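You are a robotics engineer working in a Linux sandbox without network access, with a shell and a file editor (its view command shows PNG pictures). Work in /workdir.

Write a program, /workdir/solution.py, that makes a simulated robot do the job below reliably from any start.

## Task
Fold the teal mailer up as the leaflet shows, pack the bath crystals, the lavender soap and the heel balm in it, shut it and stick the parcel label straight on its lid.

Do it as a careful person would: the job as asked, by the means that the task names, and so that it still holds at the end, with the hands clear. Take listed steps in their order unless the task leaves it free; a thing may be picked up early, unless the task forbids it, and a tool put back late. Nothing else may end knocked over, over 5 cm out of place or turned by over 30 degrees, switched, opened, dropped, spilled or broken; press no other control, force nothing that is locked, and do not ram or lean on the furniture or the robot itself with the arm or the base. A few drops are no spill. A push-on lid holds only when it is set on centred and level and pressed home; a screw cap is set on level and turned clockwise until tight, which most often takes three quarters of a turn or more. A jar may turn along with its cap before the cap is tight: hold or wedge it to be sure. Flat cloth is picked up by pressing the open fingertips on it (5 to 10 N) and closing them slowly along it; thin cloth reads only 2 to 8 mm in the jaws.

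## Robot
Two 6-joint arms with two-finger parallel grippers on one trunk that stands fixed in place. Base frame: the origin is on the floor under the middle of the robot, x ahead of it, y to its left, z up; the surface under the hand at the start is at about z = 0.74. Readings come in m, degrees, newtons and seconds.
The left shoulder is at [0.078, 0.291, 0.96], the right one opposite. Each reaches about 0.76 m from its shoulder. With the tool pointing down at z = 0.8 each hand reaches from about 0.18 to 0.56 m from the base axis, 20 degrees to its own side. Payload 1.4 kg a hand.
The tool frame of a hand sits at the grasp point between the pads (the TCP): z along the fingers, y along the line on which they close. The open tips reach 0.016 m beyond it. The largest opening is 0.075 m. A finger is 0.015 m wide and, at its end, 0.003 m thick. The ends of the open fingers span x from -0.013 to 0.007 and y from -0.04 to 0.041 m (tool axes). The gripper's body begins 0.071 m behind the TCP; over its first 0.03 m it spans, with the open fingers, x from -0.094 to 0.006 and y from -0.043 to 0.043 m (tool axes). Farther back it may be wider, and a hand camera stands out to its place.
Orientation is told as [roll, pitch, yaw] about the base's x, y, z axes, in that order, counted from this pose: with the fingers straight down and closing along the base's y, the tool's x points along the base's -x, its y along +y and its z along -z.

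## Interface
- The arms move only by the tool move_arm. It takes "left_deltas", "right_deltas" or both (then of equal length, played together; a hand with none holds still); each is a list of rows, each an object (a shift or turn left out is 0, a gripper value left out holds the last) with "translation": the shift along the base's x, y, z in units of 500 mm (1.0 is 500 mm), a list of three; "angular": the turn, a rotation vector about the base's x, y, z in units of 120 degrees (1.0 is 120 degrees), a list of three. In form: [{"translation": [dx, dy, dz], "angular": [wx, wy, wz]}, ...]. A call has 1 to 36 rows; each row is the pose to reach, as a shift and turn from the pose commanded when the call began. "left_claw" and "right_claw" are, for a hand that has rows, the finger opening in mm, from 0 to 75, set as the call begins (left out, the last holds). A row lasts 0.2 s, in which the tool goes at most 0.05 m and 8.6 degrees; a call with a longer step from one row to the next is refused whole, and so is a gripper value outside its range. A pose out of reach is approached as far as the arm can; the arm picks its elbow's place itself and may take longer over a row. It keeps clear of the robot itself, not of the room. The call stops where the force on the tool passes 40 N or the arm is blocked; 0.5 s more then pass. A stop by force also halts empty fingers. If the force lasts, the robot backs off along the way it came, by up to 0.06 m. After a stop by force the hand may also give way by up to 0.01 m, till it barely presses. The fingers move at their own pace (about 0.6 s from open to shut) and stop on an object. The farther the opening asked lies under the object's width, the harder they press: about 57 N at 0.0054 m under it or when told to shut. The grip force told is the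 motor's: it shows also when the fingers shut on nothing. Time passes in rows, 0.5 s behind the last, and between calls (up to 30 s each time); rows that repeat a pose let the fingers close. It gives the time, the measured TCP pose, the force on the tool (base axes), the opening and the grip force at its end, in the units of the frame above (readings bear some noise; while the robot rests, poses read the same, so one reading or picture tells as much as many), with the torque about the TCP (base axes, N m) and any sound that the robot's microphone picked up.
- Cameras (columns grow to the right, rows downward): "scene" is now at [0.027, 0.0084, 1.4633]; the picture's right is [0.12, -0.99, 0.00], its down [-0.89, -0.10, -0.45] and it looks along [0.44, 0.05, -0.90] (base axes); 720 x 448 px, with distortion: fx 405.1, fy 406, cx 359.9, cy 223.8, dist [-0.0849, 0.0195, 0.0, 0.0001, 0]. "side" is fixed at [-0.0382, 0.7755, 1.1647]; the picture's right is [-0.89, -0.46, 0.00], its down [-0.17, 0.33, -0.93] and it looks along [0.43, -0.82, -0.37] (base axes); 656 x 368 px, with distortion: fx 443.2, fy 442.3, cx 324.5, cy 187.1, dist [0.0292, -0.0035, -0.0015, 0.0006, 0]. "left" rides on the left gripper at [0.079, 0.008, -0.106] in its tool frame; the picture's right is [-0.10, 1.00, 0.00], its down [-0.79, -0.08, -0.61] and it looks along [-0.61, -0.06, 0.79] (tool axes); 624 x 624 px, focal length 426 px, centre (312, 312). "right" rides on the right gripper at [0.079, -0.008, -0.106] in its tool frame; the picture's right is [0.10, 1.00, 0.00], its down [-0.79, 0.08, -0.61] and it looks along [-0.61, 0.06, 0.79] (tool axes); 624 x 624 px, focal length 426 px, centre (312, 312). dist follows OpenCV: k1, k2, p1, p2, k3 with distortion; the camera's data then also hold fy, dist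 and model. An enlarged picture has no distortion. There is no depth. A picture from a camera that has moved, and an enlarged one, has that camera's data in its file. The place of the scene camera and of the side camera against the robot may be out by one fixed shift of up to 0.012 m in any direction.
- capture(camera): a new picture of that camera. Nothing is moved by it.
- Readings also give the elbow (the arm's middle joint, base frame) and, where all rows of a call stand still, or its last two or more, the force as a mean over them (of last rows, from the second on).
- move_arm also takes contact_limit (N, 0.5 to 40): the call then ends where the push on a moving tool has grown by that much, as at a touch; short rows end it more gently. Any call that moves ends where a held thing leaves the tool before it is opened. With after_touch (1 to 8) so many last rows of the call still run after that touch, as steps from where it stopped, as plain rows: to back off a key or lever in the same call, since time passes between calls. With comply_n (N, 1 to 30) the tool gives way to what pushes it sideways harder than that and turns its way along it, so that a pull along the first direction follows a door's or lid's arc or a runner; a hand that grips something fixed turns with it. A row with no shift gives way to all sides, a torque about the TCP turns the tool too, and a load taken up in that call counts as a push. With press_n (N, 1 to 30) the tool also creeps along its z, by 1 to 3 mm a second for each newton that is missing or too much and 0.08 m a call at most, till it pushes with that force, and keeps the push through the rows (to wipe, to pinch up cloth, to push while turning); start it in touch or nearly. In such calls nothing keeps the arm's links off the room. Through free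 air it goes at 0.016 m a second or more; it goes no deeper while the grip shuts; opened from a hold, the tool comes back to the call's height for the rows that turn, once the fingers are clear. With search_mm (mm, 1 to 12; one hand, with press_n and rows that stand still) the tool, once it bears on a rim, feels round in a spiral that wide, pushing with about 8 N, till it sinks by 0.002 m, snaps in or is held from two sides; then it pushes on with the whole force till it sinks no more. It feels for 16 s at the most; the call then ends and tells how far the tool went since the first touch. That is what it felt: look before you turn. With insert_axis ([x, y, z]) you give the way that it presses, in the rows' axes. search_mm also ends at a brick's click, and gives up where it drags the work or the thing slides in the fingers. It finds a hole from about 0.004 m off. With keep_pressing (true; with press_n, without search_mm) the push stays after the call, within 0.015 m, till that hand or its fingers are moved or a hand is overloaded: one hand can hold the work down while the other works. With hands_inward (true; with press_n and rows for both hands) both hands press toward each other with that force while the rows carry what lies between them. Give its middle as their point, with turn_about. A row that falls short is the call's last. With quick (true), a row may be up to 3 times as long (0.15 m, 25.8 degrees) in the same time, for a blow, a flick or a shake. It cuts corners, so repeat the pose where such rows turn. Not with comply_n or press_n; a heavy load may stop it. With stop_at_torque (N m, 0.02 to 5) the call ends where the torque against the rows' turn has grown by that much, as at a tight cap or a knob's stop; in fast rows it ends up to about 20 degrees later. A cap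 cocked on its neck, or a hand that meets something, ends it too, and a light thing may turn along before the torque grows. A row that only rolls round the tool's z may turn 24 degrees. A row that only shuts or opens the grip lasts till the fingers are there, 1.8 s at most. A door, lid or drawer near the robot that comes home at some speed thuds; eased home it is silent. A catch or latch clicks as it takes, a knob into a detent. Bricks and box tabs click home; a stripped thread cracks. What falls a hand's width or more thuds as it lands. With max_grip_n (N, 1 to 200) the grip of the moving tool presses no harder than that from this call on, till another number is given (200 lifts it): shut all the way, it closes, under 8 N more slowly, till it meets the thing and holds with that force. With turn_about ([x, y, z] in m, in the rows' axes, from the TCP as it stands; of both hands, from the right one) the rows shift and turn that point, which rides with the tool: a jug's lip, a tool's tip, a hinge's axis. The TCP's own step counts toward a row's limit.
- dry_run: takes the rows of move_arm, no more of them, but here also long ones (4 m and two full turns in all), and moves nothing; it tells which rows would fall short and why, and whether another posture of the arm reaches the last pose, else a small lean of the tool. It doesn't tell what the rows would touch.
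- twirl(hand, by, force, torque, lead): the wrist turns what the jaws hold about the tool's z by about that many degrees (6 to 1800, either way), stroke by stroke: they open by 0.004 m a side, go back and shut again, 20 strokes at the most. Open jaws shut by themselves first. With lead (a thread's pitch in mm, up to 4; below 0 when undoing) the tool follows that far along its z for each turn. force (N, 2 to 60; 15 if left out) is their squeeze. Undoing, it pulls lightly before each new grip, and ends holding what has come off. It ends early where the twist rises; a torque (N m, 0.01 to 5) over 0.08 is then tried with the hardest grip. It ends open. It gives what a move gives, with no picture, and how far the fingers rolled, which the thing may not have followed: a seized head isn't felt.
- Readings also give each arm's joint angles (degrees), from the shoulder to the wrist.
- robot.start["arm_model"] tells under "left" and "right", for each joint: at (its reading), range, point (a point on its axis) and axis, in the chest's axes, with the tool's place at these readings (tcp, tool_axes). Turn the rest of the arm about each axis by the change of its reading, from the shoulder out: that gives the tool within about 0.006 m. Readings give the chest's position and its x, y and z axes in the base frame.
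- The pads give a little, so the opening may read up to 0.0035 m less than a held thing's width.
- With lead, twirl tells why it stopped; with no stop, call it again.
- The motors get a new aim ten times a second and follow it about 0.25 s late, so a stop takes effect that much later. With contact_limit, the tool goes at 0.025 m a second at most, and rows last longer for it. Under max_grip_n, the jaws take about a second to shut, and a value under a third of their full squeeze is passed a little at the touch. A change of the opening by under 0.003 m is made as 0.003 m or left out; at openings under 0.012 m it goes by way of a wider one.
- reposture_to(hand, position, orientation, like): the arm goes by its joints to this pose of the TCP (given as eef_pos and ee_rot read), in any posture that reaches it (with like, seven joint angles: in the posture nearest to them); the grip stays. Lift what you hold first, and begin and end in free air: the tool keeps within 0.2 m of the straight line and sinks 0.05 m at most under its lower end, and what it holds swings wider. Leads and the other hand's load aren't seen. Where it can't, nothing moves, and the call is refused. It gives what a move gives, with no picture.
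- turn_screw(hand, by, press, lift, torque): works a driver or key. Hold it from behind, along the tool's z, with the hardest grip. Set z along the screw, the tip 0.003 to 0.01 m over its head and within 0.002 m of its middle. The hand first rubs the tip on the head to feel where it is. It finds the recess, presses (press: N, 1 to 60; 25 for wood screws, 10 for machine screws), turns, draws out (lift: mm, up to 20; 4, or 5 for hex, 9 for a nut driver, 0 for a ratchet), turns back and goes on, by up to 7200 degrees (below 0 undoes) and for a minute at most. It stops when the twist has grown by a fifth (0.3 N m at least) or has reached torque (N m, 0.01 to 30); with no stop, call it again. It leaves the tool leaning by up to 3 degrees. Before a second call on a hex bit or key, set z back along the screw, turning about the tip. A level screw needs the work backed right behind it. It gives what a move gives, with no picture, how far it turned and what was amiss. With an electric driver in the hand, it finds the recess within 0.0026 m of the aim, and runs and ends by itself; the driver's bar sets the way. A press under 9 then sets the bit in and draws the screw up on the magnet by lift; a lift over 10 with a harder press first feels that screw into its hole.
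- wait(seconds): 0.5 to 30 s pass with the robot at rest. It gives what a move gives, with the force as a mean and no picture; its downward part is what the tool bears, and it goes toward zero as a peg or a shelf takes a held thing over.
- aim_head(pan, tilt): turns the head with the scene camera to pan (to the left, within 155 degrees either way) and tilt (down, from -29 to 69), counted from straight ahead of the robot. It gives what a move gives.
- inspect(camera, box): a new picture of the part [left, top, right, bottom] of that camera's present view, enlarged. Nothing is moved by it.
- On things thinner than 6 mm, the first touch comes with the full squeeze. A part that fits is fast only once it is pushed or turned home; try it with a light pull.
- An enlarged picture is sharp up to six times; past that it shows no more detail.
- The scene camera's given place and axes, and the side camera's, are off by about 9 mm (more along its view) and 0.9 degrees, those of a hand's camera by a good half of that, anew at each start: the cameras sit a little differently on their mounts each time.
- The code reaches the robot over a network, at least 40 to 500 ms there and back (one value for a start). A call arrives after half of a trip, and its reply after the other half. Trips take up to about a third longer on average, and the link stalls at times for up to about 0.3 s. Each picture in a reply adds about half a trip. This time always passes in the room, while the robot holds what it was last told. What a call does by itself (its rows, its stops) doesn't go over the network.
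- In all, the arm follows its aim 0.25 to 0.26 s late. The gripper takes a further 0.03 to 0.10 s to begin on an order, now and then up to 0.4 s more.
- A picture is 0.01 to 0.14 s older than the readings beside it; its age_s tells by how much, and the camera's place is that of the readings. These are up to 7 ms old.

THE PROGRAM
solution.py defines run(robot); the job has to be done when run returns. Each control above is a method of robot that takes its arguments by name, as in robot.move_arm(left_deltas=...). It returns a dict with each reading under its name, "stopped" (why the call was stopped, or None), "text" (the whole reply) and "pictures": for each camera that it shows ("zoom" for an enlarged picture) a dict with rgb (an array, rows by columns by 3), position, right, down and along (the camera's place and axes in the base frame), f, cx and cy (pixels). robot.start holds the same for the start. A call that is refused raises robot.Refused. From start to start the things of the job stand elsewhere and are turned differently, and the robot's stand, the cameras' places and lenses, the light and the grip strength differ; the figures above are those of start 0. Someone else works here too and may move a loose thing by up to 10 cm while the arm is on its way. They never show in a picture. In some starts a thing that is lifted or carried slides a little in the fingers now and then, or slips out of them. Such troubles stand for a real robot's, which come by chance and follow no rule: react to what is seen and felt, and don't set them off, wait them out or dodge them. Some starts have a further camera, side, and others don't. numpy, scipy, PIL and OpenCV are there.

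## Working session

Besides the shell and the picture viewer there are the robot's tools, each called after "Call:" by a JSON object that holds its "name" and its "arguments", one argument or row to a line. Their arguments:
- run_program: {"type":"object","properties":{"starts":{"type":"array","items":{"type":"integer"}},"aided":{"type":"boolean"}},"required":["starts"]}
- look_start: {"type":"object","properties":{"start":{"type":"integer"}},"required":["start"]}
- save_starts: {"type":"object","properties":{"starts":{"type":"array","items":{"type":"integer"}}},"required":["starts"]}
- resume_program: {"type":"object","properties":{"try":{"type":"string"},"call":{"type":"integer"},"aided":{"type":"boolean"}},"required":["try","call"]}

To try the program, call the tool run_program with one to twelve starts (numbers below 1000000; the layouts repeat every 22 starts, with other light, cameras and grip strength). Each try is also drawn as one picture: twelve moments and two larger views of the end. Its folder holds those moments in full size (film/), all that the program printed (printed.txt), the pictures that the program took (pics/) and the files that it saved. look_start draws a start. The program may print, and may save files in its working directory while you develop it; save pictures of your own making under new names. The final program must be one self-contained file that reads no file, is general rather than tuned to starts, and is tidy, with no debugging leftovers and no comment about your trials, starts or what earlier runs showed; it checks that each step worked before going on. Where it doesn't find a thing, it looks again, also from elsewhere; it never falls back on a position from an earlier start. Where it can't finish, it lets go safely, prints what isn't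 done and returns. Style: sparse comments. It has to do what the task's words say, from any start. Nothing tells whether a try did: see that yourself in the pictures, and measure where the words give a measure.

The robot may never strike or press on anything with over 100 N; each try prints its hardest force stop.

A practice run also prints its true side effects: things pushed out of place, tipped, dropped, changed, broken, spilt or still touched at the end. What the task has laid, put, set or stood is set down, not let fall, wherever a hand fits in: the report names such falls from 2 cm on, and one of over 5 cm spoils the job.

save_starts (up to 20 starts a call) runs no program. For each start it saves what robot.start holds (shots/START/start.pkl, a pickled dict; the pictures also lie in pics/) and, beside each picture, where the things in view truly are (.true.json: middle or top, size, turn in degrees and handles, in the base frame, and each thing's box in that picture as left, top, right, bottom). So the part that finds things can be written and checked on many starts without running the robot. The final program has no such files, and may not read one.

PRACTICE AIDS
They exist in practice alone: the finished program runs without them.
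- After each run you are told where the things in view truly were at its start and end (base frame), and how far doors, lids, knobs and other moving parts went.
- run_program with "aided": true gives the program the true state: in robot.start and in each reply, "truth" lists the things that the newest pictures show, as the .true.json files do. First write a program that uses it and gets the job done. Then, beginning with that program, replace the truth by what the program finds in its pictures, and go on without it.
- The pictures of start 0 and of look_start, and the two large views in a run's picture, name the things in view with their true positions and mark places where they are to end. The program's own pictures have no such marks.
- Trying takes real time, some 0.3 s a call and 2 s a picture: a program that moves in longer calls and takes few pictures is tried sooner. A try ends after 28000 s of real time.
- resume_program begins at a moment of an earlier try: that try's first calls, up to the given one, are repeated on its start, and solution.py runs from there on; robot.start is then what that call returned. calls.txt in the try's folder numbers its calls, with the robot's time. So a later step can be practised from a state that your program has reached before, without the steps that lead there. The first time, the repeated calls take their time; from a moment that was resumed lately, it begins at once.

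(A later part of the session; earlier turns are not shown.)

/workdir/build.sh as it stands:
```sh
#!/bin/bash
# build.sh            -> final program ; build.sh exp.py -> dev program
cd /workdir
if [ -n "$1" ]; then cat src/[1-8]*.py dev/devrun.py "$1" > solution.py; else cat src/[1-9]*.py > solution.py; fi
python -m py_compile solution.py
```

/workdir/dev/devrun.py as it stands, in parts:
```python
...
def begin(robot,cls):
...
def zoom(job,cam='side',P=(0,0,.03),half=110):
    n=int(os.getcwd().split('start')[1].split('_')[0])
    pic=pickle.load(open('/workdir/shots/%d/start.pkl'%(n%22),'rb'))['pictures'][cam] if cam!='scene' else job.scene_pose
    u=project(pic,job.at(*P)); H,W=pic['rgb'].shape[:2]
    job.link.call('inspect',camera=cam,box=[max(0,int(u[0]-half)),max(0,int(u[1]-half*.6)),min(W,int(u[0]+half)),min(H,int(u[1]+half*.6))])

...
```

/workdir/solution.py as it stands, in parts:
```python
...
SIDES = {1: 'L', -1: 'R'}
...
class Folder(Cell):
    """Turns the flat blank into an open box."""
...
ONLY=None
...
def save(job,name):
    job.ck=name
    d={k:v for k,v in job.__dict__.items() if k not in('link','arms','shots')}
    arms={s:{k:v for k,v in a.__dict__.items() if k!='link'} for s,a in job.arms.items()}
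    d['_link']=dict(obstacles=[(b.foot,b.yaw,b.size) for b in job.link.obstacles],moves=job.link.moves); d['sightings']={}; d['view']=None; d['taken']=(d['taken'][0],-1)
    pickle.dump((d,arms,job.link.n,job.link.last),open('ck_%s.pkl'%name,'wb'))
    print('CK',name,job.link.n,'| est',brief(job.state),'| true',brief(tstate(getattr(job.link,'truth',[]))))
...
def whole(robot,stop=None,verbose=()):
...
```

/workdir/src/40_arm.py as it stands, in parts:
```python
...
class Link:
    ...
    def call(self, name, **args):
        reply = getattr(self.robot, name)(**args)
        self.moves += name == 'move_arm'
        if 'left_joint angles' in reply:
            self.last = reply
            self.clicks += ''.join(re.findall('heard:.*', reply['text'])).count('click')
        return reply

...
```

```bash
cd /workdir && cat src/50_cell.py && ls runs | tail -22 && ls runs/078_start0 runs/078_start0/film && sed -n 395,445p runs/078_start0/calls.txt | cut -c1-150
```

```text
SURVEY = [(-.07, .06, .18, 0, 0, 0), (-.03, .10, .12, -70, 0, 0), (-.07, .02, .12, 45, 0, 0), (-.06, .06, .11, 0, 25, 0),
          (.0, .08, .11, 0, -15, 0), (-.04, .0, .11, -20, 0, -35), (.06, .12, .11, -120, 0, 0), (-.02, .12, .11, -70, 30, 0)]
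HEAD_POSES = [(0, 60), (25, 55), (-25, 55), (0, 45)]
PARKING = vec(.27, .42, .95)
DWELL = 22


class Cell:
    """Both arms, the head camera and what is known of the mailer."""

    def __init__(self, robot):
        self.link = Link(robot)
        self.arms = {1: Arm(self.link, 'left'), -1: Arm(self.link, 'right')}
        self.head_error, self.view, self.taken = np.zeros(6), None, (None, 0)
        self.state = {'x': .42, 'y': 0, 'yaw': 0}

    def way(self, u, v, z=0):
        return yawed(self.state['yaw']) @ vec(u, v, z)

    def at(self, u, v, z=0):
        """A point of the mailer's frame; z counts from the table."""
        return vec(self.state['x'], self.state['y'], TABLE) + self.way(u, v, z)

    def axes(self, yaw=0, forward=0, left=0):
        return yawed(self.state['yaw']) @ grip_axes(yaw, forward, left)

    def spot(self, name, u, v, z=0, **angles):
        """Where a point of the flat blank lies now."""
        R, t = placed({**self.state, **angles})[name]
        return R @ vec(u, v, z) + t

    def above(self, arm, p, R, height):
        top, inward = vec(p[0], p[1], max(p[2], TABLE + height)), unit((arm.points[0] - p) * (1, 1, 0))
        return next((top + inward * k for k in (0, .015, .03, .05, .07) if arm.reaches((top + inward * k, R))), top)

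    def rise(self, arm, height=.13, opening=None):
        p, R = arm.pose(arm.goal)
        if arm.load.any():
            arm.push((p, R))
        if p[2] < TABLE + height:
            arm.line((self.above(arm, p, R, height), R), opening=opening, tolerance=.02)

    def hover(self, arm, p, R, opening=None, height=.13):
        """Come down on a pose from above, or as steeply as the arm's reach allows."""
        self.rise(arm, height)
        arm.swing(self.above(arm, p, R, height), R, opening)
        arm.line((p, R))

    def nip(self, arm, thickness, grip):
        """Shut the jaws, and make sure that they hold something of this thickness."""
        for _ in range(6):
            before = arm.width()
            arm.stay(2, opening=0, max_grip_n=grip)
            if abs(arm.width() - before) < .0006:
                break
        if not max(thickness - .005, .001) < arm.width() < thickness + .004:
            raise Trouble(f'the {arm.name} hand has no proper hold')

    def let_go(self, arm, opening, away):
        p, R = arm.pose(arm.goal)
        arm.push((p, R))
        arm.stay(2, opening=opening)
        arm.line((p + away, R), tolerance=.02)

    def park(self, arm):
        if norm(arm.pose(arm.goal)[0] - PARKING * (1, arm.side, 1)) > .03:
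            arm.swing(PARKING * (1, arm.side, 1), grip_axes(), opening=.075, tolerance=.05)

    def clear(self, *arms):
        """Take hands out of the way, round the front of an upright lid."""
        for arm in arms or self.arms.values():
            self.rise(arm)
            p, R = arm.pose(arm.goal)
            u, v, z = (p - self.at(0, 0)) @ yawed(self.state['yaw'])
            if self.state.get('back', 0) > 30 and v * arm.side < .19:
                arm.line((self.above(arm, self.at(min(u, -.02), .2 * arm.side, z), R, 0), R), tolerance=.03)
            self.park(arm)

    def withdraw(self):
        """Loosen both grips and lift the hands off whatever they touch."""
        for arm in self.arms.values():
            for lift in (.01, .03):
                p, R = arm.pose(arm.goal)
                if p[2] < TABLE + .2 and arm.reaches((p - R[:, 2] * lift, R)):
                    arm.push((p - R[:, 2] * lift, R), opening=max(arm.width(), .012) + .006, max_grip_n=60)
        self.clear()

    def until(self, complaint, done, work, tries=3):
        """Repeat a piece of work until it is seen to be done."""
        while not done():
            if not tries:
                raise Trouble(complaint)
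            tries -= 1
            try:
                work()
            except Trouble as trouble:
                self.note('TROUBLE', trouble)
                self.withdraw()

    def overview(self, head=HEAD_POSES[0]):
        if (head, self.link.moves) == self.taken:
            return self.view
        if head != self.taken[0]:
            self.link.call('aim_head', pan=head[0], tilt=head[1])
            self.link.call('wait', seconds=.5)
        self.view = moved_camera(prepared(self.link.call('capture', camera='scene')['pictures']['scene']), self.head_error)
        self.taken = head, self.link.moves
        return self.view

    def closer(self, centre, width):
        """An enlarged head picture of the surroundings of a point."""
        uv = project(self.view, Block(centre, 0, vec(width, width, .02)).corners())
        box = np.r_[uv.min(0).clip(0), np.minimum(uv.max(0), self.view['rgb'].shape[1::-1])]
        reply = self.link.call('inspect', camera='scene', box=[int(edge) for edge in box])
        return moved_camera(prepared(reply['pictures']['zoom']), self.head_error)

    def fitted(self, state, pic, loose=()):
        """The share of the outline that fits, and the state with place and loose creases laid on the picture."""
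        keys = ['x', 'y', 'yaw', *loose]
        x, _, share = fit_outline(lambda x: [({**state, **dict(zip(keys, x))}, pic)], [state.get(key, 0) for key in keys],
                                  [.01, .01, 3] + [15] * len(loose), (16, 10, 6, 4, 3))
        return share, {**state, **dict(zip(keys, x))}

    def track(self, *loose):
        share, self.state = self.fitted(self.state, self.overview(), loose)
        self.note('track', self.state, share)
        return share

    def observe(self, *loose):
        """With the hands away: follow the mailer, and seek it anew if it is not where it was."""
        self.clear()
        best = self.fitted(self.state, self.overview(), loose)
        rough = self.state
        for _ in range(2):
            if best[0] < .7:
                rough = match_mailer(self.view, rough, self.state['yaw'] + np.arange(-48, 49, 4))[1]
                best = max(best, self.fitted(rough, self.view, loose), key=lambda fit: fit[0])
        share, self.state = best
        self.note('observe', self.state, share)
        return share

    def find_blank(self):
        self.clear()
        for head in HEAD_POSES:
            score, self.state = match_mailer(self.overview(head), self.state, range(-180, 180, 4))
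            if score > .55:
                return
        raise Trouble('the flat mailer was not found')

    def survey(self, arm, shots):
        count = 0
        for x, y, z, yaw, forward, left in SURVEY:
            try:
                arm.swing(vec(min(self.state['x'], .42) + x, self.state['y'] + y * arm.side, TABLE + z),
                          grip_axes(yaw * arm.side, forward, left * arm.side))
            except OutOfReach:
                continue
            self.link.call('wait', seconds=.5)
            raw, q = arm.shoot()
            pic, guess = with_pose(raw, *arm.eye(raw, q, arm.offset, arm.mount)), self.state
            if count == 0:
                guess = match_mailer(pic, guess, guess['yaw'] + np.arange(-16, 17, 2))[1]
            found = eye_over_blank(pic, guess, (40, 28, 20, 14, 10, 6, 4, 3))
            self.note('survey', arm.name, found[3])
            if found[3] > .35:
                shots.append((arm, raw, q, found))
                count += 1
                self.adjust(shots, 2)
        self.park(arm)
        return count

    def calibrate(self):
        """The flat blank is the target that shows the arms' joint offsets and the cameras' errors."""
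        for _ in range(3):
            self.head_error, self.taken = np.zeros(6), (None, 0)
            for arm in self.arms.values():
                arm.offset, arm.mount = np.zeros((2, 6))
            self.find_blank()
            shots = [(None, self.view, None, eye_over_blank(self.view, self.state, (10, 6, 4, 3, 3)))]
            if all(self.survey(arm, shots) >= 4 for arm in self.arms.values()):
                misfit, before = self.adjust(shots, 8), self.at(.1, 0)
                if self.observe() > .7 and norm(self.at(.1, 0) - before) < .008 and misfit < 2:
                    return
        raise Trouble('the cameras did not agree on the place of the mailer')

    def adjust(self, shots, rounds):
        sigma = np.r_[1, 1, 60, ([.04] * 6 + [.004] * 3 + [.008] * 3) * 2, [.012] * 3 + [.015] * 3]
        slots = {self.arms[1]: 3, self.arms[-1]: 15}

        def misses(z):
            x = z * sigma
            origin, frame, parts = vec(x[0], x[1], TABLE), yawed(x[2]), [z[3:]]
            for arm, pic, q, (p, R, weight, _) in shots:
                if arm:
                    eye, axes = arm.eye(pic, q, *x[slots[arm]:slots[arm] + 12].reshape(2, 6))
                else:
                    eye, axes = camera_pose(moved_camera(pic, x[27:]))
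                parts.append(weight @ np.r_[frame.T @ (eye - origin) - p, rotvec(frame.T @ axes @ R.T)])
            return np.concatenate(parts)

        start = [self.state[key] for key in ('x', 'y', 'yaw')] + [v for arm in slots for v in (*arm.offset, *arm.mount)]
        fit = optimize.least_squares(misses, np.r_[start, self.head_error] / sigma, max_nfev=rounds + 1)
        x = fit.x * sigma
        self.state, self.head_error = dict(zip(('x', 'y', 'yaw'), x)), x[27:]
        for arm, k in slots.items():
            arm.offset, arm.mount = x[k:k + 12].reshape(2, 6)
        self.note('adjust', np.sqrt(np.mean(fit.fun ** 2)))
        return np.sqrt(np.mean(fit.fun ** 2))

    def note(self, *words):
        pass
057_start0
058_start0
059_start0
060_start0
061_start0
062_start4
063_start0
064_start0
065_start0
066_start0
067_start0
068_start0
069_start0
070_start0
071_start0
072_start0
073_start0
074_start0
075_start0
076_start0
077_start0
078_start0
runs/078_start0:
calls.txt
ck_cal.pkl
ck_room.pkl
film
film.png
pics
printed.txt
solution.py

runs/078_start0/film:
00_0s.png
01_47s.png
02_92s.png
03_152s.png
04_233s.png
05_344s.png
06_477s.png
07_576s.png
08_675s.png
09_795s.png
10_919s.png
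11_1046s.png
395 971.7 s move_arm
396 975.9 s move_arm
397 977.5 s move_arm
398 977.7 s capture
399 981.4 s move_arm
400 983.1 s move_arm
401 984.9 s move_arm
402 986.3 s move_arm
403 987.6 s move_arm
404 989.0 s move_arm
405 990.4 s move_arm
406 991.5 s move_arm
407 992.9 s move_arm
408 994.3 s move_arm
409 995.6 s move_arm
410 997.0 s move_arm
411 998.4 s move_arm
412 1000.3 s move_arm
413 1002.0 s move_arm
414 1003.1 s move_arm
415 1004.8 s move_arm
416 1006.0 s move_arm
417 1007.1 s move_arm
418 1008.6 s move_arm
419 1010.6 s move_arm
420 1011.8 s move_arm
421 1013.1 s move_arm
422 1015.5 s move_arm
423 1016.5 s move_arm
424 1018.6 s move_arm
425 1019.7 s move_arm
426 1021.1 s move_arm
427 1023.3 s move_arm
428 1024.8 s move_arm
429 1026.7 s move_arm
430 1027.9 s move_arm
431 1029.3 s move_arm
432 1031.5 s move_arm
433 1032.9 s move_arm
434 1034.9 s move_arm
435 1036.1 s move_arm
436 1037.4 s move_arm
437 1038.9 s move_arm
438 1040.1 s move_arm
439 1042.5 s move_arm
440 1044.7 s move_arm
441 1046.1 s move_arm
```

```bash
cd /workdir && cat > dev/e.py <<'E'
RESUME='078_start0/ck_room.pkl'
_roll=Folder.roll
def roll(self,side):
    global ONLY
    save(self,'roll'+SIDES[side]); self.verbose=True; ONLY=['outer'+SIDES[side],'top'+SIDES[side],'inner'+SIDES[side],'front','back','front ear'+SIDES[side],'back ear'+SIDES[side]]
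    try: _roll(self,side)
    finally: self.verbose=False; ONLY=None
Folder.roll=roll
def run(robot): whole(robot,stop='fold')
E
./build.sh dev/e.py; grep -n "def roll" -A42 runs/063_start0/solution.py | tail -60; cat runs/063_start0/printed.txt | cut -c1-170 | head -70
```

```text
795:    def roll(self, side):
796-        """The inner finger curls the side wall up and over, the outer one props it, the palm presses the tabs home."""
797-        arm = self.arms[side]
798-
799-        def hand(v, z, tilt, opening, inward=0, down=0, lean=.8):
800-            """The inner fingertip at v and z (mm)."""
801-            across = self.way(0, side * cos(radians(tilt)), -sin(radians(tilt)))
802-            R = tool_axes(self.way(lean, -side * sin(radians(tilt)), -cos(radians(tilt))), self.way(-1, 0))
803-            tip = self.at(.012, side * v / 1000, z / 1000)
804-            return tip + across * opening / 2000, R, self.way(0, -side * inward, -down), yawed(0), opening / 1000
805-
806-        def straddle(angle, tilt, down, lean=.8):
807-            """The inner fingertip on the inner wall, which hangs at this angle below level."""
808-            v, z = 90 - 45 * cos(radians(angle)), 66 - 45 * sin(radians(angle))
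809-            return hand(v, z, tilt, (99.5 - v) / cos(radians(tilt)), 2.5, down, lean)
810-
811-        self.hover(arm, *hand(243, 8, 45, 0)[:2], 0)
812-        arm.push(hand(220, 7, 45, 0)[:2], step=.005)
813-        arm.follow([hand(214, 22, 45, 0, 1, -1), hand(207, 44, 45, 0, 1, -1.5), hand(193, 69, 45, 20, 1, -1.5),
814-                    hand(174, 88, 45, 40, 1.5, -1), hand(153, 100, 45, 58, 1.5, -.5), hand(130, 104, 45, 72, 1.5),
815-                    hand(108, 101, 45, 72, 2), hand(88, 93, 45, 72, 2, .5), hand(70, 85, 45, 66, 2, 1),
816-                    hand(54, 78, 35, 57, 2.5, 1.5), straddle(0, 22, 2), straddle(20, 15, 2.5),
817-                    straddle(40, 10, 2.5), straddle(58, 5, 2, .9), straddle(74, 0, 1.5, 1)], 3)
818-        clicks = self.link.clicks
819-        for grip in (9, 6, 4):
820-            arm.push(hand(90, 18, 0, 9, lean=1)[:3], opening=0, max_grip_n=35)
821-            arm.push(hand(90, 14, 0, 9, 0, 8, 1)[:3])
822-            arm.push(hand(90, 12, 0, 9, 0, 10, 1)[:3], max_grip_n=grip)
823-            arm.stay(3)
824-            if self.link.clicks > clicks:
825-                break
826-        arm.push(hand(86, 7, 0, 16, 0, 11, 1)[:3], opening=.016, max_grip_n=200)
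827-        arm.stay(2)
828-        self.let_go(arm, .03, UP * .07)
829-
830-    def clamp(self, side, u=-.005, force=10):
831-        """Pinch a finished side wall and bear down on it."""
832-        arm, p, R = self.arms[side], self.at(u, .0947 * side, .04), self.axes(0, 33)
833-        self.hover(arm, p + UP * .04, R, .035)
834-        arm.line((p, R), tolerance=.003)
835-        arm.stay(opening=0, max_grip_n=40)
836-        arm.push((p, R, -UP * force))
837-
332 r 12,-243,130 at 12,-245,131 F-0,-1,0 w0.0  (363,19,1.0) innerR=14
333 r 12,-243,8 at 12,-243,8 F-1,0,2 w0.0  (363,19,1.0) innerR=14
334 r 12,-220,7 at 12,-221,7 F1,-1,1 w0.0  (363,19,1.0) innerR=14
335 r 12,-214,22 at 14,-216,24 F-1,-3,-2 w0.0  (363,19,1.0) innerR=21 outerR=3 topR=4
336 r 12,-207,44 at 15,-206,49 F1,-0,-2 w0.0  (363,19,1.0) innerR=25 outerR=11 topR=7
337 r 12,-200,62 at 15,-201,64 F0,-1,-2 w19.8  (363,19,1.0) innerR=29 outerR=19 topR=9
338 r 12,-188,74 at 14,-188,75 F0,-0,-2 w39.8  (363,19,1.0) innerR=30 outerR=32 topR=10
339 r 12,-174,79 at 12,-173,80 F-0,-2,0 w57.9  (363,19,1.0) innerR=32 outerR=44 topR=11
340 r 12,-155,79 at 9,-155,75 F-0,-1,2 w71.7  (363,19,1.0) innerR=29 outerR=60 topR=9
341 r 12,-133,76 at 8,-131,73 F-1,-3,1 w71.7  (363,19,1.0) innerR=24 outerR=78 topR=7
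342 r 12,-113,68 at 10,-112,67 F-1,-3,1 w71.7  (363,19,1.0) innerR=25 outerR=90 topR=8
343 r 12,-93,62 at 11,-97,59 F-1,-5,4 w65.8  (363,19,1.0) innerR=34 outerR=90 topR=35
344 r 12,-77,62 at 16,-75,66 F-1,-3,0 w56.8  (363,19,1.0) innerR=36 outerR=90 topR=43
345 r 12,-72,55 at 15,-70,58 F-0,-2,2 w59.8  (363,19,1.0) innerR=36 outerR=90 topR=58
346 r 12,-74,44 at 13,-72,45 F-1,-2,3 w53.9  (363,20,1.0) innerR=37 outerR=90 topR=77
347 r 12,-78,33 at 10,-76,31 F-1,-2,2 w44.0  (363,20,1.0) innerR=36 outerR=90 topR=98
348 r 12,-83,26 at 11,-80,27 F0,-1,4 w32.6  (363,20,1.0) innerR=51 outerR=90 topR=99
349 r 12,-89,23 at 11,-85,26 F-2,-3,6 w23.5  (363,21,1.0) innerR=62 outerR=90 topR=98
350 r 12,-95,18 at 15,-87,26 F-6,-3,9 w21.6  (364,21,1.0) innerR=71 outerR=90 topR=92
351 r 12,-95,14 at 13,-88,25 F-7,-3,20 w20.7  (364,21,1.0) innerR=75 outerR=90 topR=89
352 r 12,-95,12 at 14,-88,22 F-6,-0,18 w22.0  (364,21,1.0) innerR=75 outerR=90 topR=89
353 r 12,-95,12 at 15,-88,21 F-7,-1,19 w22.0  (364,21,1.0) innerR=75 outerR=89 topR=89
354 r 12,-95,18 at 17,-93,23 F-1,1,-2 w8.8  (364,21,1.0) innerR=109 outerR=90 topR=71
355 r 12,-95,14 at 16,-93,21 F-5,-1,16 w8.8  (364,21,1.0) innerR=109 outerR=90 topR=71
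356 r 12,-95,12 at 15,-93,15 F-2,1,15 w9.5  (364,21,1.0) innerR=98 outerR=90 topR=83 heard: click, click
357 r 12,-95,12 at 15,-93,15 F-1,-0,15 w9.5  (364,21,1.0) innerR=97 outerR=90 topR=83
358 r 12,-94,7 at 14,-90,13 F-4,-2,22 w16.5  (364,21,1.0) innerR=90 outerR=90 topR=89
359 r 12,-94,7 at 14,-90,13 F-4,-1,21 w16.5  (364,21,1.0) innerR=90 outerR=90 topR=89
360 r 12,-94,7 at 17,-89,16 F-4,-1,8 w16.5  (364,21,1.0) innerR=90 outerR=90 topR=89
361 r 12,-94,7 at 17,-88,15 F-4,-0,7 w30.4  (364,21,1.0) innerR=90 outerR=90 topR=90
362 r 12,-94,77 at 15,-93,78 F-0,-0,-2 w30.4  (364,21,1.0) innerR=90 outerR=90 topR=90
track (364,22,1.6) innerR=90 outerR=90 topR=90 0.913
CK walls 373 | est (364,22,1.6) back=90 front=90 innerL=90 innerR=90 outerR=90 topL=90 topR=90 | true (364,21,1.0) innerL=100 topL=79 topR=90
```

Call:
{"name": "resume_program", "arguments": {
  "try": "078_start0",
  "call": 108,
  "aided": true
}}

```text
start 0: the program ran to its end; ended at 940 s after 293 calls; force stops 0; side effects: gift box right back ear is still touched; gift box left inner is still touched; picture: runs/079_start0/film.png
truly, at the start (base frame, m): teal mailer middle [0.345, 0.034, 0.741], turned -94.0 degrees; bath crystals middle [0.48, 0.276, 0.748], turned -140.0 degrees; teal mailer inside top [0.349, 0.034, 0.743], turned -94.0 degrees; lavender soap middle [0.407, 0.4, 0.748], turned 60.0 degrees; heel balm middle [0.299, -0.25, 0.748], turned -10.0 degrees; parcel label middle [0.506, -0.308, 0.815], turned -117.0 degrees; teal mailer right front ear middle [0.249, -0.081, 0.741], turned to -0.0 degrees (shut 90.0, open 0.0); teal mailer right outer wall middle [0.338, -0.096, 0.741], turned to -0.0 degrees (shut 90.0, open 0.0); teal mailer right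 wall top middle [0.335, -0.13, 0.741], turned to 0.0 degrees (shut 90.0, open 0.0); teal mailer front wall middle [0.255, 0.04, 0.741], turned to 0.0 degrees (shut 90.0, open 0.0); teal mailer left front ear middle [0.264, 0.161, 0.741], turned to -0.0 degrees (shut 90.0, open 0.0); teal mailer left outer wall middle [0.353, 0.164, 0.741], turned to -0.0 degrees (shut 90.0, open 0.0); teal mailer right inner wall middle [0.333, -0.165, 0.741], turned to 0.0 degrees (shut 90.0, open 0.0); teal mailer left wall top middle [0.356, 0.199, 0.741], turned to 0.0 degrees (shut 90.0, open 0.0); teal mailer left inner wall middle [0.358, 0.233, 0.741], turned to 0.0 degrees (shut 90.0, open 0.0); teal mailer right back ear middle [0.427, -0.092, 0.741], turned to 0.0 degrees (shut 90.0, open 0.0)
truly, at the end (base frame, m): teal mailer middle [0.386, 0.022, 0.742], turned -89.0 degrees; bath crystals middle [0.523, 0.408, 0.748], turned -167.0 degrees; teal mailer inside top [0.39, 0.022, 0.744], turned -89.0 degrees; lavender soap middle [0.407, 0.4, 0.748], turned 60.0 degrees; heel balm middle [0.41, -0.407, 0.748], turned -17.0 degrees; parcel label middle [0.506, -0.308, 0.815], turned -117.0 degrees; teal mailer left wall top middle [0.384, 0.129, 0.808], turned to 42.4 degrees (shut 90.0, open 0.0); teal mailer left inner wall middle [0.385, 0.096, 0.806], turned to 65.6 degrees (shut 90.0, open 0.0); teal mailer right back ear middle [0.422, -0.072, 0.773], turned to 91.3 degrees (shut 90.0, open 0.0); teal mailer right front ear middle [0.35, -0.073, 0.775], turned to 90.8 degrees (shut 90.0, open 0.0); teal mailer left outer wall middle [0.384, 0.126, 0.774], turned to 80.1 degrees (shut 90.0, open 0.0); teal mailer left back ear middle [0.419, 0.117, 0.775], turned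 to 89.5 degrees (shut 90.0, open 0.0); teal mailer right outer wall middle [0.388, -0.108, 0.742], turned to 0.7 degrees (shut 90.0, open 0.0); teal mailer left front ear middle [0.348, 0.117, 0.776], turned to 88.7 degrees (shut 90.0, open 0.0); teal mailer left lid wing middle [0.45, 0.132, 0.864], turned to 0.4 degrees (shut 90.0, open 0.0); teal mailer right wall top middle [0.388, -0.143, 0.742], turned to 0.7 degrees (shut 90.0, open 0.0)
truly, parts that move: teal mailer right front ear turns from 90 (shut) to 0 (open) degrees: -0 at the start, -9.2 to 152.3 on the way, 90.8 at the end; teal mailer right outer wall turns from 90 (shut) to 0 (open) degrees: -0 at the start, -0.1 to 1.6 on the way, 0.7 at the end; teal mailer right wall top turns from 90 (shut) to 0 (open) degrees: 0 at the start, 0 to 5.3 on the way, 0.7 at the end; teal mailer front wall turns from 90 (shut) to 0 (open) degrees: 0 at the start, 0 to 139.3 on the way, 81.7 at the end; teal mailer left front ear turns from 90 (shut) to 0 (open) degrees: -0 at the start, -9.2 to 151.3 on the way, 88.7 at the end; teal mailer left outer wall turns from 90 (shut) to 0 (open) degrees: -0 at the start, -0.1 to 91 on the way, 80.1 at the end; teal mailer right inner wall turns from 90 (shut) to 0 (open) degrees: 0 at the start, 0 to 38.4 on the way, 14.1 at the end; teal mailer left wall top turns from 90 (shut) to 0 (open) degrees: 0 at the start, 0 to 76.8 on the way, 42.4 at the end
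 outerL=90 topL=70
386 l 12,94,12 at 15,96,15 F-0,-2,12 w9.2  (387,19,0.0) beL=90 feL=90 innerL=109 outerL=90 topL=71
386 seat 0.009 0 
387 l 12,94,25 at 15,96,23 F2,-1,-2 w8.6  (386,21,1.0 tilt2) beL=90 feL=90 innerL=110 outerL=90 topL=70
388 l 12,94,19 at 16,97,22 F1,-0,0 w8.8  (386,21,1.0 tilt1) beL=90 feL=90 innerL=110 outerL=90 topL=70
389 l 12,94,14 at 13,97,15 F-1,0,8 w8.8  (386,21,1.0) beL=90 feL=90 innerL=110 outerL=90 topL=70
390 l 12,94,12 at 13,97,14 F-0,-0,13 w9.2  (386,21,1.0) beL=90 feL=90 innerL=110 outerL=90 topL=70
391 l 12,94,12 at 13,97,14 F0,0,12 w9.2  (386,21,1.0) beL=90 feL=90 innerL=109 outerL=90 topL=71
391 seat 0.009 0 
392 l 12,94,25 at 16,98,23 F3,-2,-3 w8.6  (386,22,1.0 tilt2) beL=90 feL=90 innerL=111 outerL=90 topL=70
393 l 12,94,19 at 15,98,21 F-0,1,1 w8.8  (386,22,1.0 tilt1) beL=90 feL=90 innerL=110 outerL=90 topL=70
394 l 12,94,14 at 13,98,15 F1,-0,10 w8.8  (386,22,0.0) beL=90 feL=90 innerL=110 outerL=90 topL=70
395 l 12,94,12 at 13,98,14 F-1,1,13 w9.0  (386,22,0.0) beL=90 feL=90 innerL=110 outerL=90 topL=70
396 l 12,94,12 at 13,98,14 F-1,1,14 w9.0  (386,22,0.0) beL=90 feL=90 innerL=110 outerL=90 topL=70
396 seat 0.009 0 
397 l 12,94,7 at 12,95,13 F-3,2,23 w16.3  (386,22,0.0) beL=90 feL=90 innerL=107 outerL=90 topL=70
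398 l 12,94,7 at 12,95,13 F-3,2,23 w16.3  (386,22,0.0) beL=90 feL=90 innerL=107 outerL=90 topL=70
399 l 12,94,7 at 15,95,16 F-5,3,9 w16.3  (386,22,0.0) beL=90 feL=90 innerL=108 outerL=90 topL=70
400 l 12,94,7 at 16,96,17 F-1,0,2 w30.4  (386,22,0.0) beL=90 feL=90 innerL=98 outerL=89 topL=68
401 l 12,94,77 at 11,95,75 F0,1,-0 w30.1  (386,22,1.0) beL=90 feL=89 innerL=66 outerL=80 topL=42
FAILED 401 Trouble('the tabs of a side wall did not click home') (386,22,1.0) beL=90 beR=91 feL=89 feR=91 innerL=66 outerL=80 topL=42
  File "solution.py", line 1710, in <lambda>
    steps=[('cal',job.calibrate),('room',prep),('fold',lambda:job.fold(*job.places[:2])),('pack',lambda:job.pack(job.places[2])),
                                                              ~~~~~~~~^^^^^^^^^^^^^^^^^
  File "solution.py", line 1170, in fold
    self.roll(1)
    ~~~~~~~~~^^^
  File "solution.py", line 1728, in roll
    try: _roll(self,side)
         ~~~~~^^^^^^^^^^^
  File "solution.py", line 1126, in roll
    raise Trouble('the tabs of a side wall did not click home')

   T bath crystals [129. 391.   8.] -166 0
   T lavender soap [ 14. 381.   8.] 61 0
   T heel balm [  29. -426.    8.] -16 0
   T parcel label [ 124. -326.   75.] -116 0
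```

```bash
cd /workdir && cat runs/079_start0/printed.txt | cut -c1-170 | head -70
```

```text
125 angle front 0.913 true None @(383,21,-0)
136 pry front 2 3 
139 angle front 17.305 true None @(385,20,-0)
169 angle front 82.000 true None @(388,22,-1)
169 angle front earL -0.559 true -1.2 @(388,22,-1)
195 angle front earL 92.000 true 90.6 @(388,23,-1)
195 angle front earR -0.299 true -1.2 @(388,23,-1)
221 angle front earR 92.000 true 91.2 @(388,22,-1)
221 angle back earL -0.931 true 0.5 @(388,22,-1)
229 pry back earL 2 2 
232 angle back earL 14.439 true 15.7 @(388,23,-1)
263 angle back earL 96.000 true 95.4 @(388,23,-1)
263 angle back earR -1.275 true None @(388,23,-1)
271 pry back earR 2 2 
274 angle back earR 16.345 true None @(389,21,-1)
305 angle back earR 96.000 true None @(389,21,-1)
305 angle innerL -0.072 true -0.0 @(389,21,-1)
313 pry innerL 2 2 
316 angle innerL 13.860 true 14.5 @(389,23,-1)
316 angle innerR -0.389 true 0.0 @(389,23,-1)
324 pry innerR 2 2 
327 angle innerR 12.447 true 14.1 @(389,21,-1)
358 track (388,20,-0.9)  0.610 TRUE (388,19,-1.0) back=86 beL=89 beR=90 front=82 feR=91 innerR=14 
CK rollL 358 | est (388,20,-0.9) back=87 beL=96 beR=96 front=82 feL=92 feR=92 innerL=14 innerR=12 | true (388,19,-1.0) back=86 beL=89 beR=90 front=82 feR=91 innerR=14
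359 l 12,243,130 at 12,244,128 F1,1,0 w0.0  (388,19,-1.0) back=86 front=82 innerL=14
360 l 12,243,8 at 11,241,10 F-1,1,0 w0.0  (388,19,-1.0) back=86 innerL=14
361 l 12,220,7 at 11,224,5 F-1,3,2 w0.0  (388,19,-1.0) back=86 innerL=15
362 l 12,214,22 at 16,216,25 F0,3,-1 w0.0  (389,19,-1.0) back=86 innerL=26 outerL=2 topL=6
363 l 12,207,44 at 15,205,48 F1,2,-1 w0.0  (388,18,-1.0) back=86 innerL=28 outerL=11 topL=8
364 l 12,200,62 at 11,198,62 F1,1,-2 w19.8  (387,17,0.0) back=86 innerL=29 outerL=22 topL=9
365 l 12,188,74 at 10,187,73 F1,2,-1 w39.8  (386,17,0.0) back=86 innerL=30 outerL=35 topL=10
366 l 12,174,80 at 10,173,80 F2,1,-0 w57.9  (386,17,0.0) back=86 innerL=31 outerL=47 topL=10
367 l 12,155,79 at 10,155,77 F-0,2,2 w71.7  (386,17,0.0) beL=89 innerL=29 outerL=61 topL=9
368 l 12,133,76 at 9,132,73 F-0,2,2 w71.7  (386,17,0.0) beL=89 feL=90 innerL=25 outerL=77 topL=7
369 l 12,113,68 at 9,112,66 F-1,3,2 w71.7  (386,17,0.0) beL=90 feL=90 innerL=26 outerL=90 topL=8
370 l 12,93,62 at 11,96,59 F-2,4,2 w65.8  (386,17,0.0) beL=103 feL=95 innerL=35 outerL=91 topL=31
371 l 12,77,62 at 16,76,66 F-1,1,-0 w56.8  (386,17,0.0) beL=104 feL=95 innerL=36 outerL=91 topL=40
372 l 12,72,55 at 15,70,59 F-1,2,1 w59.8  (386,17,0.0) beL=103 feL=95 innerL=37 outerL=91 topL=55
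373 l 12,74,44 at 13,71,44 F-0,2,4 w53.9  (386,16,0.0) beL=102 feL=95 innerL=40 outerL=91 topL=72
374 l 12,78,33 at 14,74,34 F-1,1,3 w44.0  (386,15,1.0) beL=98 feL=95 innerL=55 outerL=91 topL=77
375 l 12,83,26 at 13,79,28 F0,0,4 w32.1  (386,15,1.0) beL=95 feL=94 innerL=74 outerL=91 topL=76
376 l 12,89,23 at 12,85,23 F-0,-0,2 w20.5  (386,14,1.0) beL=91 feL=90 innerL=91 outerL=90 topL=76
377 l 12,94,25 at 16,92,25 F3,-3,-4 w8.8  (386,14,1.0) beL=90 feL=90 innerL=112 outerL=90 topL=69
378 l 12,94,19 at 15,92,23 F-2,-0,5 w8.8  (386,14,0.0) beL=90 feL=90 innerL=111 outerL=90 topL=69
379 l 12,94,14 at 14,91,22 F-3,-0,15 w8.8  (386,14,0.0) beL=90 feL=90 innerL=111 outerL=90 topL=69
380 l 12,94,12 at 14,92,17 F-3,-0,16 w9.5  (386,14,0.0) beL=90 feL=90 innerL=110 outerL=90 topL=70
381 l 12,94,12 at 14,92,16 F-3,-1,15 w9.2  (386,14,0.0) beL=90 feL=90 innerL=110 outerL=90 topL=70
381 seat 0.009 0 
382 l 12,94,25 at 16,95,25 F2,-2,-5 w8.8  (386,18,1.0 tilt1) beL=90 feL=90 innerL=110 outerL=90 topL=70
383 l 12,94,19 at 17,95,22 F1,0,0 w8.8  (387,18,0.0 tilt1) beL=90 feL=90 innerL=110 outerL=90 topL=70
384 l 12,94,14 at 15,95,17 F-2,-1,12 w8.8  (387,19,0.0) beL=90 feL=90 innerL=110 outerL=90 topL=70
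385 l 12,94,12 at 15,96,15 F-1,0,12 w9.2  (387,19,0.0) beL=90 feL=90 innerL=110 outerL=90 topL=70
386 l 12,94,12 at 15,96,15 F-0,-2,12 w9.2  (387,19,0.0) beL=90 feL=90 innerL=109 outerL=90 topL=71
386 seat 0.009 0 
387 l 12,94,25 at 15,96,23 F2,-1,-2 w8.6  (386,21,1.0 tilt2) beL=90 feL=90 innerL=110 outerL=90 topL=70
388 l 12,94,19 at 16,97,22 F1,-0,0 w8.8  (386,21,1.0 tilt1) beL=90 feL=90 innerL=110 outerL=90 topL=70
389 l 12,94,14 at 13,97,15 F-1,0,8 w8.8  (386,21,1.0) beL=90 feL=90 innerL=110 outerL=90 topL=70
390 l 12,94,12 at 13,97,14 F-0,-0,13 w9.2  (386,21,1.0) beL=90 feL=90 innerL=110 outerL=90 topL=70
391 l 12,94,12 at 13,97,14 F0,0,12 w9.2  (386,21,1.0) beL=90 feL=90 innerL=109 outerL=90 topL=71
391 seat 0.009 0 
392 l 12,94,25 at 16,98,23 F3,-2,-3 w8.6  (386,22,1.0 tilt2) beL=90 feL=90 innerL=111 outerL=90 topL=70
393 l 12,94,19 at 15,98,21 F-0,1,1 w8.8  (386,22,1.0 tilt1) beL=90 feL=90 innerL=110 outerL=90 topL=70
394 l 12,94,14 at 13,98,15 F1,-0,10 w8.8  (386,22,0.0) beL=90 feL=90 innerL=110 outerL=90 topL=70
395 l 12,94,12 at 13,98,14 F-1,1,13 w9.0  (386,22,0.0) beL=90 feL=90 innerL=110 outerL=90 topL=70
396 l 12,94,12 at 13,98,14 F-1,1,14 w9.0  (386,22,0.0) beL=90 feL=90 innerL=110 outerL=90 topL=70
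396 seat 0.009 0 
397 l 12,94,7 at 12,95,13 F-3,2,23 w16.3  (386,22,0.0) beL=90 feL=90 innerL=107 outerL=90 topL=70
398 l 12,94,7 at 12,95,13 F-3,2,23 w16.3  (386,22,0.0) beL=90 feL=90 innerL=107 outerL=90 topL=70
399 l 12,94,7 at 15,95,16 F-5,3,9 w16.3  (386,22,0.0) beL=90 feL=90 innerL=108 outerL=90 topL=70
400 l 12,94,7 at 16,96,17 F-1,0,2 w30.4  (386,22,0.0) beL=90 feL=90 innerL=98 outerL=89 topL=68
```

View /workdir/runs/079_start0/film.png

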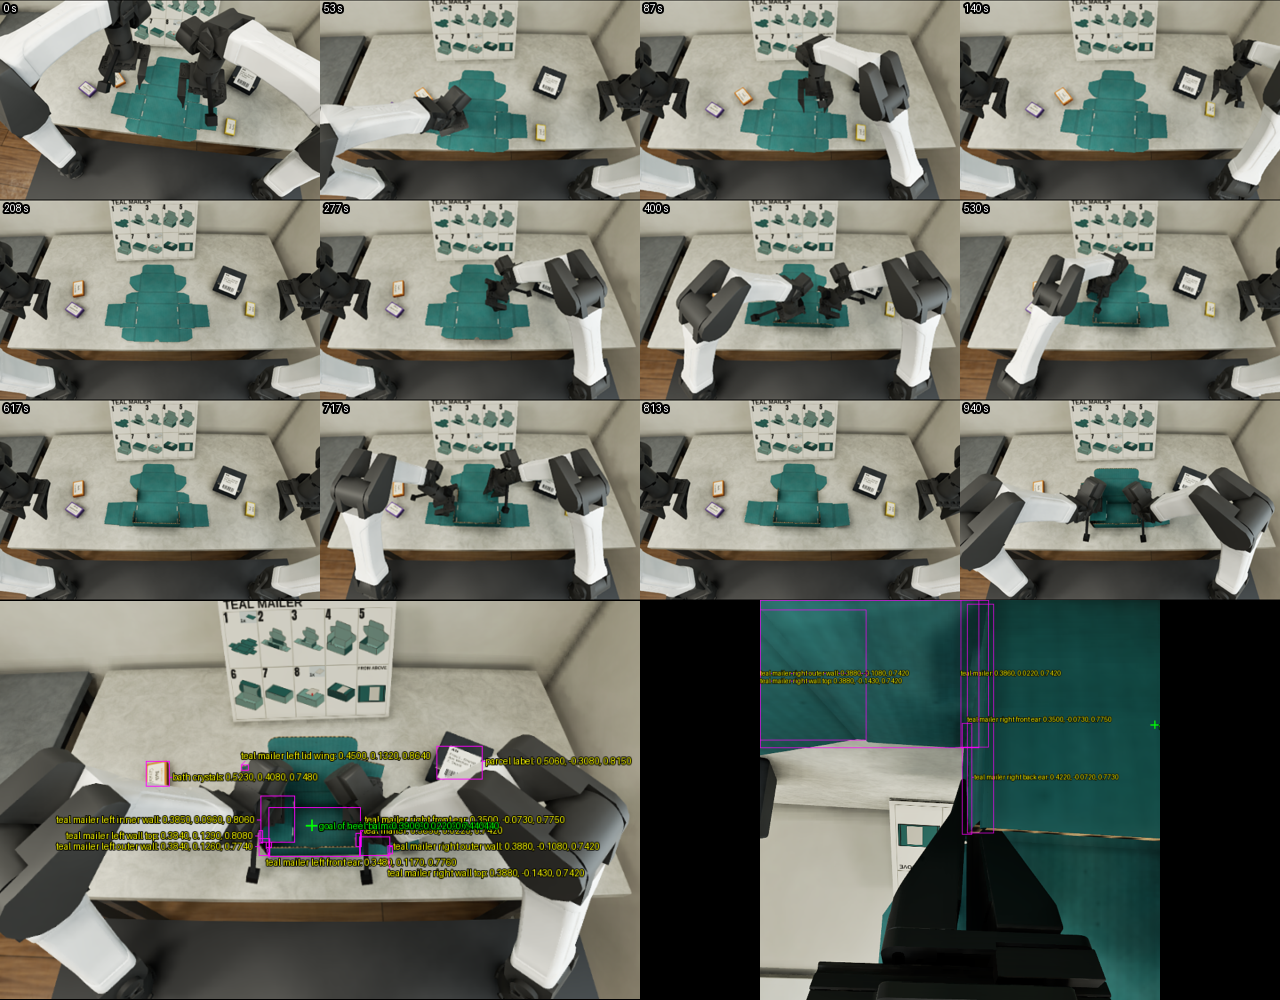

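```bash
cd /workdir && cat runs/061_start0/printed.txt | cut -c1-170 | head -50; cat runs/060_start0/printed.txt | cut -c1-170 | tail -32
```

```text
292 l 5,243,130 at 4,244,129 F1,1,1 w0.0  (359,20,1.0) innerL=15
293 l 5,243,9 at 3,243,9 F-0,1,1 w0.0  (359,20,1.0) innerL=15
294 l 5,222,8 at 6,224,7 F-0,2,-0 w0.0  (359,20,1.0) innerL=15
295 l 5,215,22 at 7,216,23 F-0,2,0 w0.0  (359,20,1.0) innerL=25 topL=5
296 l 5,207,44 at 7,205,46 F2,2,-2 w0.0  (359,20,1.0) innerL=30 outerL=8 topL=8
297 l 5,200,62 at 6,198,62 F1,1,-2 w19.8  (359,20,2.0) innerL=30 outerL=21 topL=9
298 l 5,188,74 at 5,186,75 F1,2,-1 w39.8  (358,19,2.0) innerL=31 outerL=34 topL=10
299 l 5,174,79 at 4,172,79 F1,2,-0 w57.9  (358,19,2.0) innerL=35 outerL=44 topL=11
300 l 5,155,79 at 3,155,77 F1,2,0 w71.7  (358,19,2.0) innerL=30 outerL=60 topL=9
301 l 5,133,76 at 3,132,72 F-0,1,0 w71.7  (358,19,2.0) innerL=26 outerL=77 topL=7
302 l 5,113,68 at 3,112,68 F-2,1,2 w71.7  (358,19,2.0) innerL=25 outerL=90 topL=6
303 l 5,93,62 at 4,97,59 F-3,5,4 w65.8  (358,19,2.0) innerL=37 outerL=91 topL=30
304 l 5,77,62 at 9,76,66 F0,2,0 w56.8  (358,19,2.0) innerL=37 outerL=91 topL=40
305 l 5,72,55 at 8,70,56 F-1,2,1 w59.6  (358,19,2.0) innerL=38 outerL=91 topL=56
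306 l 5,74,44 at 5,71,42 F-0,1,3 w53.9  (357,18,3.0) innerL=39 outerL=90 topL=76
307 l 9,78,33 at 5,74,31 F0,-1,3 w44.0  (357,17,3.0) innerL=45 outerL=90 topL=89
308 l 12,83,26 at 8,81,24 F-2,1,3 w31.2  (357,16,3.0) innerL=62 outerL=89 topL=92
309 l 16,89,23 at 14,84,23 F-2,1,3 w22.0  (360,17,1.0) innerL=78 outerL=90 topL=86
310 l 16,95,18 at 19,92,22 F-3,-0,6 w8.8  (362,17,0.0) innerL=110 outerL=90 topL=70
311 l 16,95,14 at 18,91,21 F-5,1,19 w8.8  (362,17,0.0) innerL=110 outerL=90 topL=70
312 l 16,95,12 at 18,92,15 F-3,-0,16 w9.5  (362,17,0.0) innerL=100 outerL=90 topL=80 heard: click, click
313 l 16,95,12 at 18,92,15 F-4,0,15 w9.2  (362,17,0.0) innerL=100 outerL=90 topL=80
314 l 16,95,12 at 21,92,17 F-4,2,6 w9.2  (362,17,0.0) innerL=100 outerL=90 topL=80
315 l 16,95,12 at 21,91,18 F0,-1,-0 w30.1  (362,17,0.0) innerL=100 outerL=90 topL=80
316 l 16,95,82 at 19,96,82 F-0,-0,-1 w30.1  (362,17,0.0) innerL=100 outerL=90 topL=80
holder [-1.7 -0.9 11.3]
track (362,19,0.8) innerL=90 outerL=90 topL=90 0.652
CK left 326 | est (362,19,0.8) innerL=90 outerL=90 topL=90 | true (363,18,1.0) innerL=100 outerL=90 topL=80
327 l -5,95,130 at -5,97,128 F1,-1,0 w35.0  (363,18,1.0) 
328 l -5,95,80 at -6,94,79 F-1,-0,1 w35.0  (363,18,1.0) 
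329 l -5,95,40 at -6,96,39 F-0,-0,1 w35.0  (363,18,1.0) 
330 l -5,95,40 at -6,96,38 F-0,1,1 w13.9  (363,18,1.0) 
331 l -5,95,40 at -8,96,37 F1,-0,11 w8.8  (363,18,1.0) 
332 r 5,-243,130 at 5,-244,129 F0,-1,0 w0.0  (362,18,1.0) innerR=14
333 r 5,-243,9 at 5,-243,21 F-8,-3,11 w0.0  (362,18,1.0) innerR=14
334 r 5,-243,9 at 6,-243,21 F-13,-3,17 w0.0  (362,18,1.0) innerR=14
335 r 5,-243,9 at 6,-244,19 F-21,-5,26 w0.0  (362,18,1.0) innerR=14
336 r 5,-243,9 at 4,-244,21 F-2,-1,1 w0.2 stopped in row 1 (right hand): the force on the tool passed its limit at 41 N (the readings are from after the stop); th (365,17
337 l -5,95,40 at -8,94,38 F1,1,9 w8.8  (363,17,0.0) innerR=14 left hand out of reach, approached as far as the arm can: row 2 (row 2: the arm would meet the robot's body
338 r 5,-222,8 at 10,-242,14 F-15,-12,19 w0.4  (363,17,0.0) innerR=14 stops so far: 1, the hardest at 41 N
339 r 5,-215,22 at 12,-239,16 F-5,-12,4 w0.0  (363,17,0.0) innerR=14 stops so far: 1, the hardest at 41 N
340 r 5,-207,44 at 4,-197,48 F1,-0,-1 w0.0  (363,17,0.0) innerR=14 stops so far: 1, the hardest at 41 N
341 r 5,-200,62 at 5,-192,66 F1,-1,-1 w20.0  (363,17,0.0) innerR=14 stops so far: 1, the hardest at 41 N
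342 r 5,-188,74 at 4,-184,75 F2,-1,-1 w40.0  (363,17,0.0) innerR=14 stops so far: 1, the hardest at 41 N
343 r 5,-174,79 at 4,-171,77 F1,-0,-1 w58.1  (363,17,0.0) innerR=14 stops so far: 1, the hardest at 41 N
344 r 5,-155,79 at 3,-155,73 F1,0,-1 w71.9  (363,17,0.0) innerR=14 stops so far: 1, the hardest at 41 N
345 r 5,-133,76 at 4,-132,75 F-1,-1,2 w71.9  (363,17,0.0)  stops so far: 1, the hardest at 41 N
346 r 5,-113,68 at 2,-112,64 F-1,-1,1 w71.9  (363,17,0.0)  stops so far: 1, the hardest at 41 N
347 r 5,-93,62 at 2,-93,56 F-1,-1,1 w66.0  (363,17,0.0)  stops so far: 1, the hardest at 41 N
348 r 5,-77,62 at 4,-74,59 F-0,-0,-1 w57.0  (363,17,0.0)  stops so far: 1, the hardest at 41 N
(362,19,0.0) back=87 beL=90 beR=90 feL=90 feR=91 innerL=109 innerR=14 outerL=90 topL=70
outerL 89.9 [0.362, 0.117, 0.773] [0.362, 0.117, 0.741]
innerL 109.0 [0.362, 0.11, 0.776] [0.362, 0.111, 0.807]
back earR 89.8 [0.397, -0.076, 0.773] [0.423, -0.076, 0.774]
back earL 89.9 [0.396, 0.114, 0.773] [0.423, 0.114, 0.774]
topL 69.7 [0.362, 0.114, 0.806] [0.362, 0.117, 0.805]
front earL 89.9 [0.326, 0.113, 0.774] [0.299, 0.113, 0.774]
front earR 91.3 [0.326, -0.076, 0.774] [0.3, -0.077, 0.774]
outerR 0.1 [0.363, -0.111, 0.742] [0.362, -0.08, 0.741]
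topR 0.7 [0.363, -0.146, 0.742] [0.363, -0.143, 0.742]
wingR 1.1 [0.428, -0.092, 0.862] [0.428, -0.068, 0.86]
back 86.7 [0.423, 0.019, 0.773] [0.421, 0.019, 0.741]
innerR 13.8 [0.363, -0.18, 0.749] [0.363, -0.15, 0.742]
```

```bash
cd /workdir && cat > dev/e.py <<'E'
RESUME='079_start0/ck_rollL.pkl'
def run(robot):
    job=begin(robot,Labeller)
    zoom(job,'side',(0,.09,.04),60)
    job.link.call('capture',camera='left')
    job.link.call('capture',camera='right')
    job.link.call('capture',camera='scene')
    for t in job.link.truth: print(t)
E
./build.sh dev/e.py
```

```text
(no output)
```

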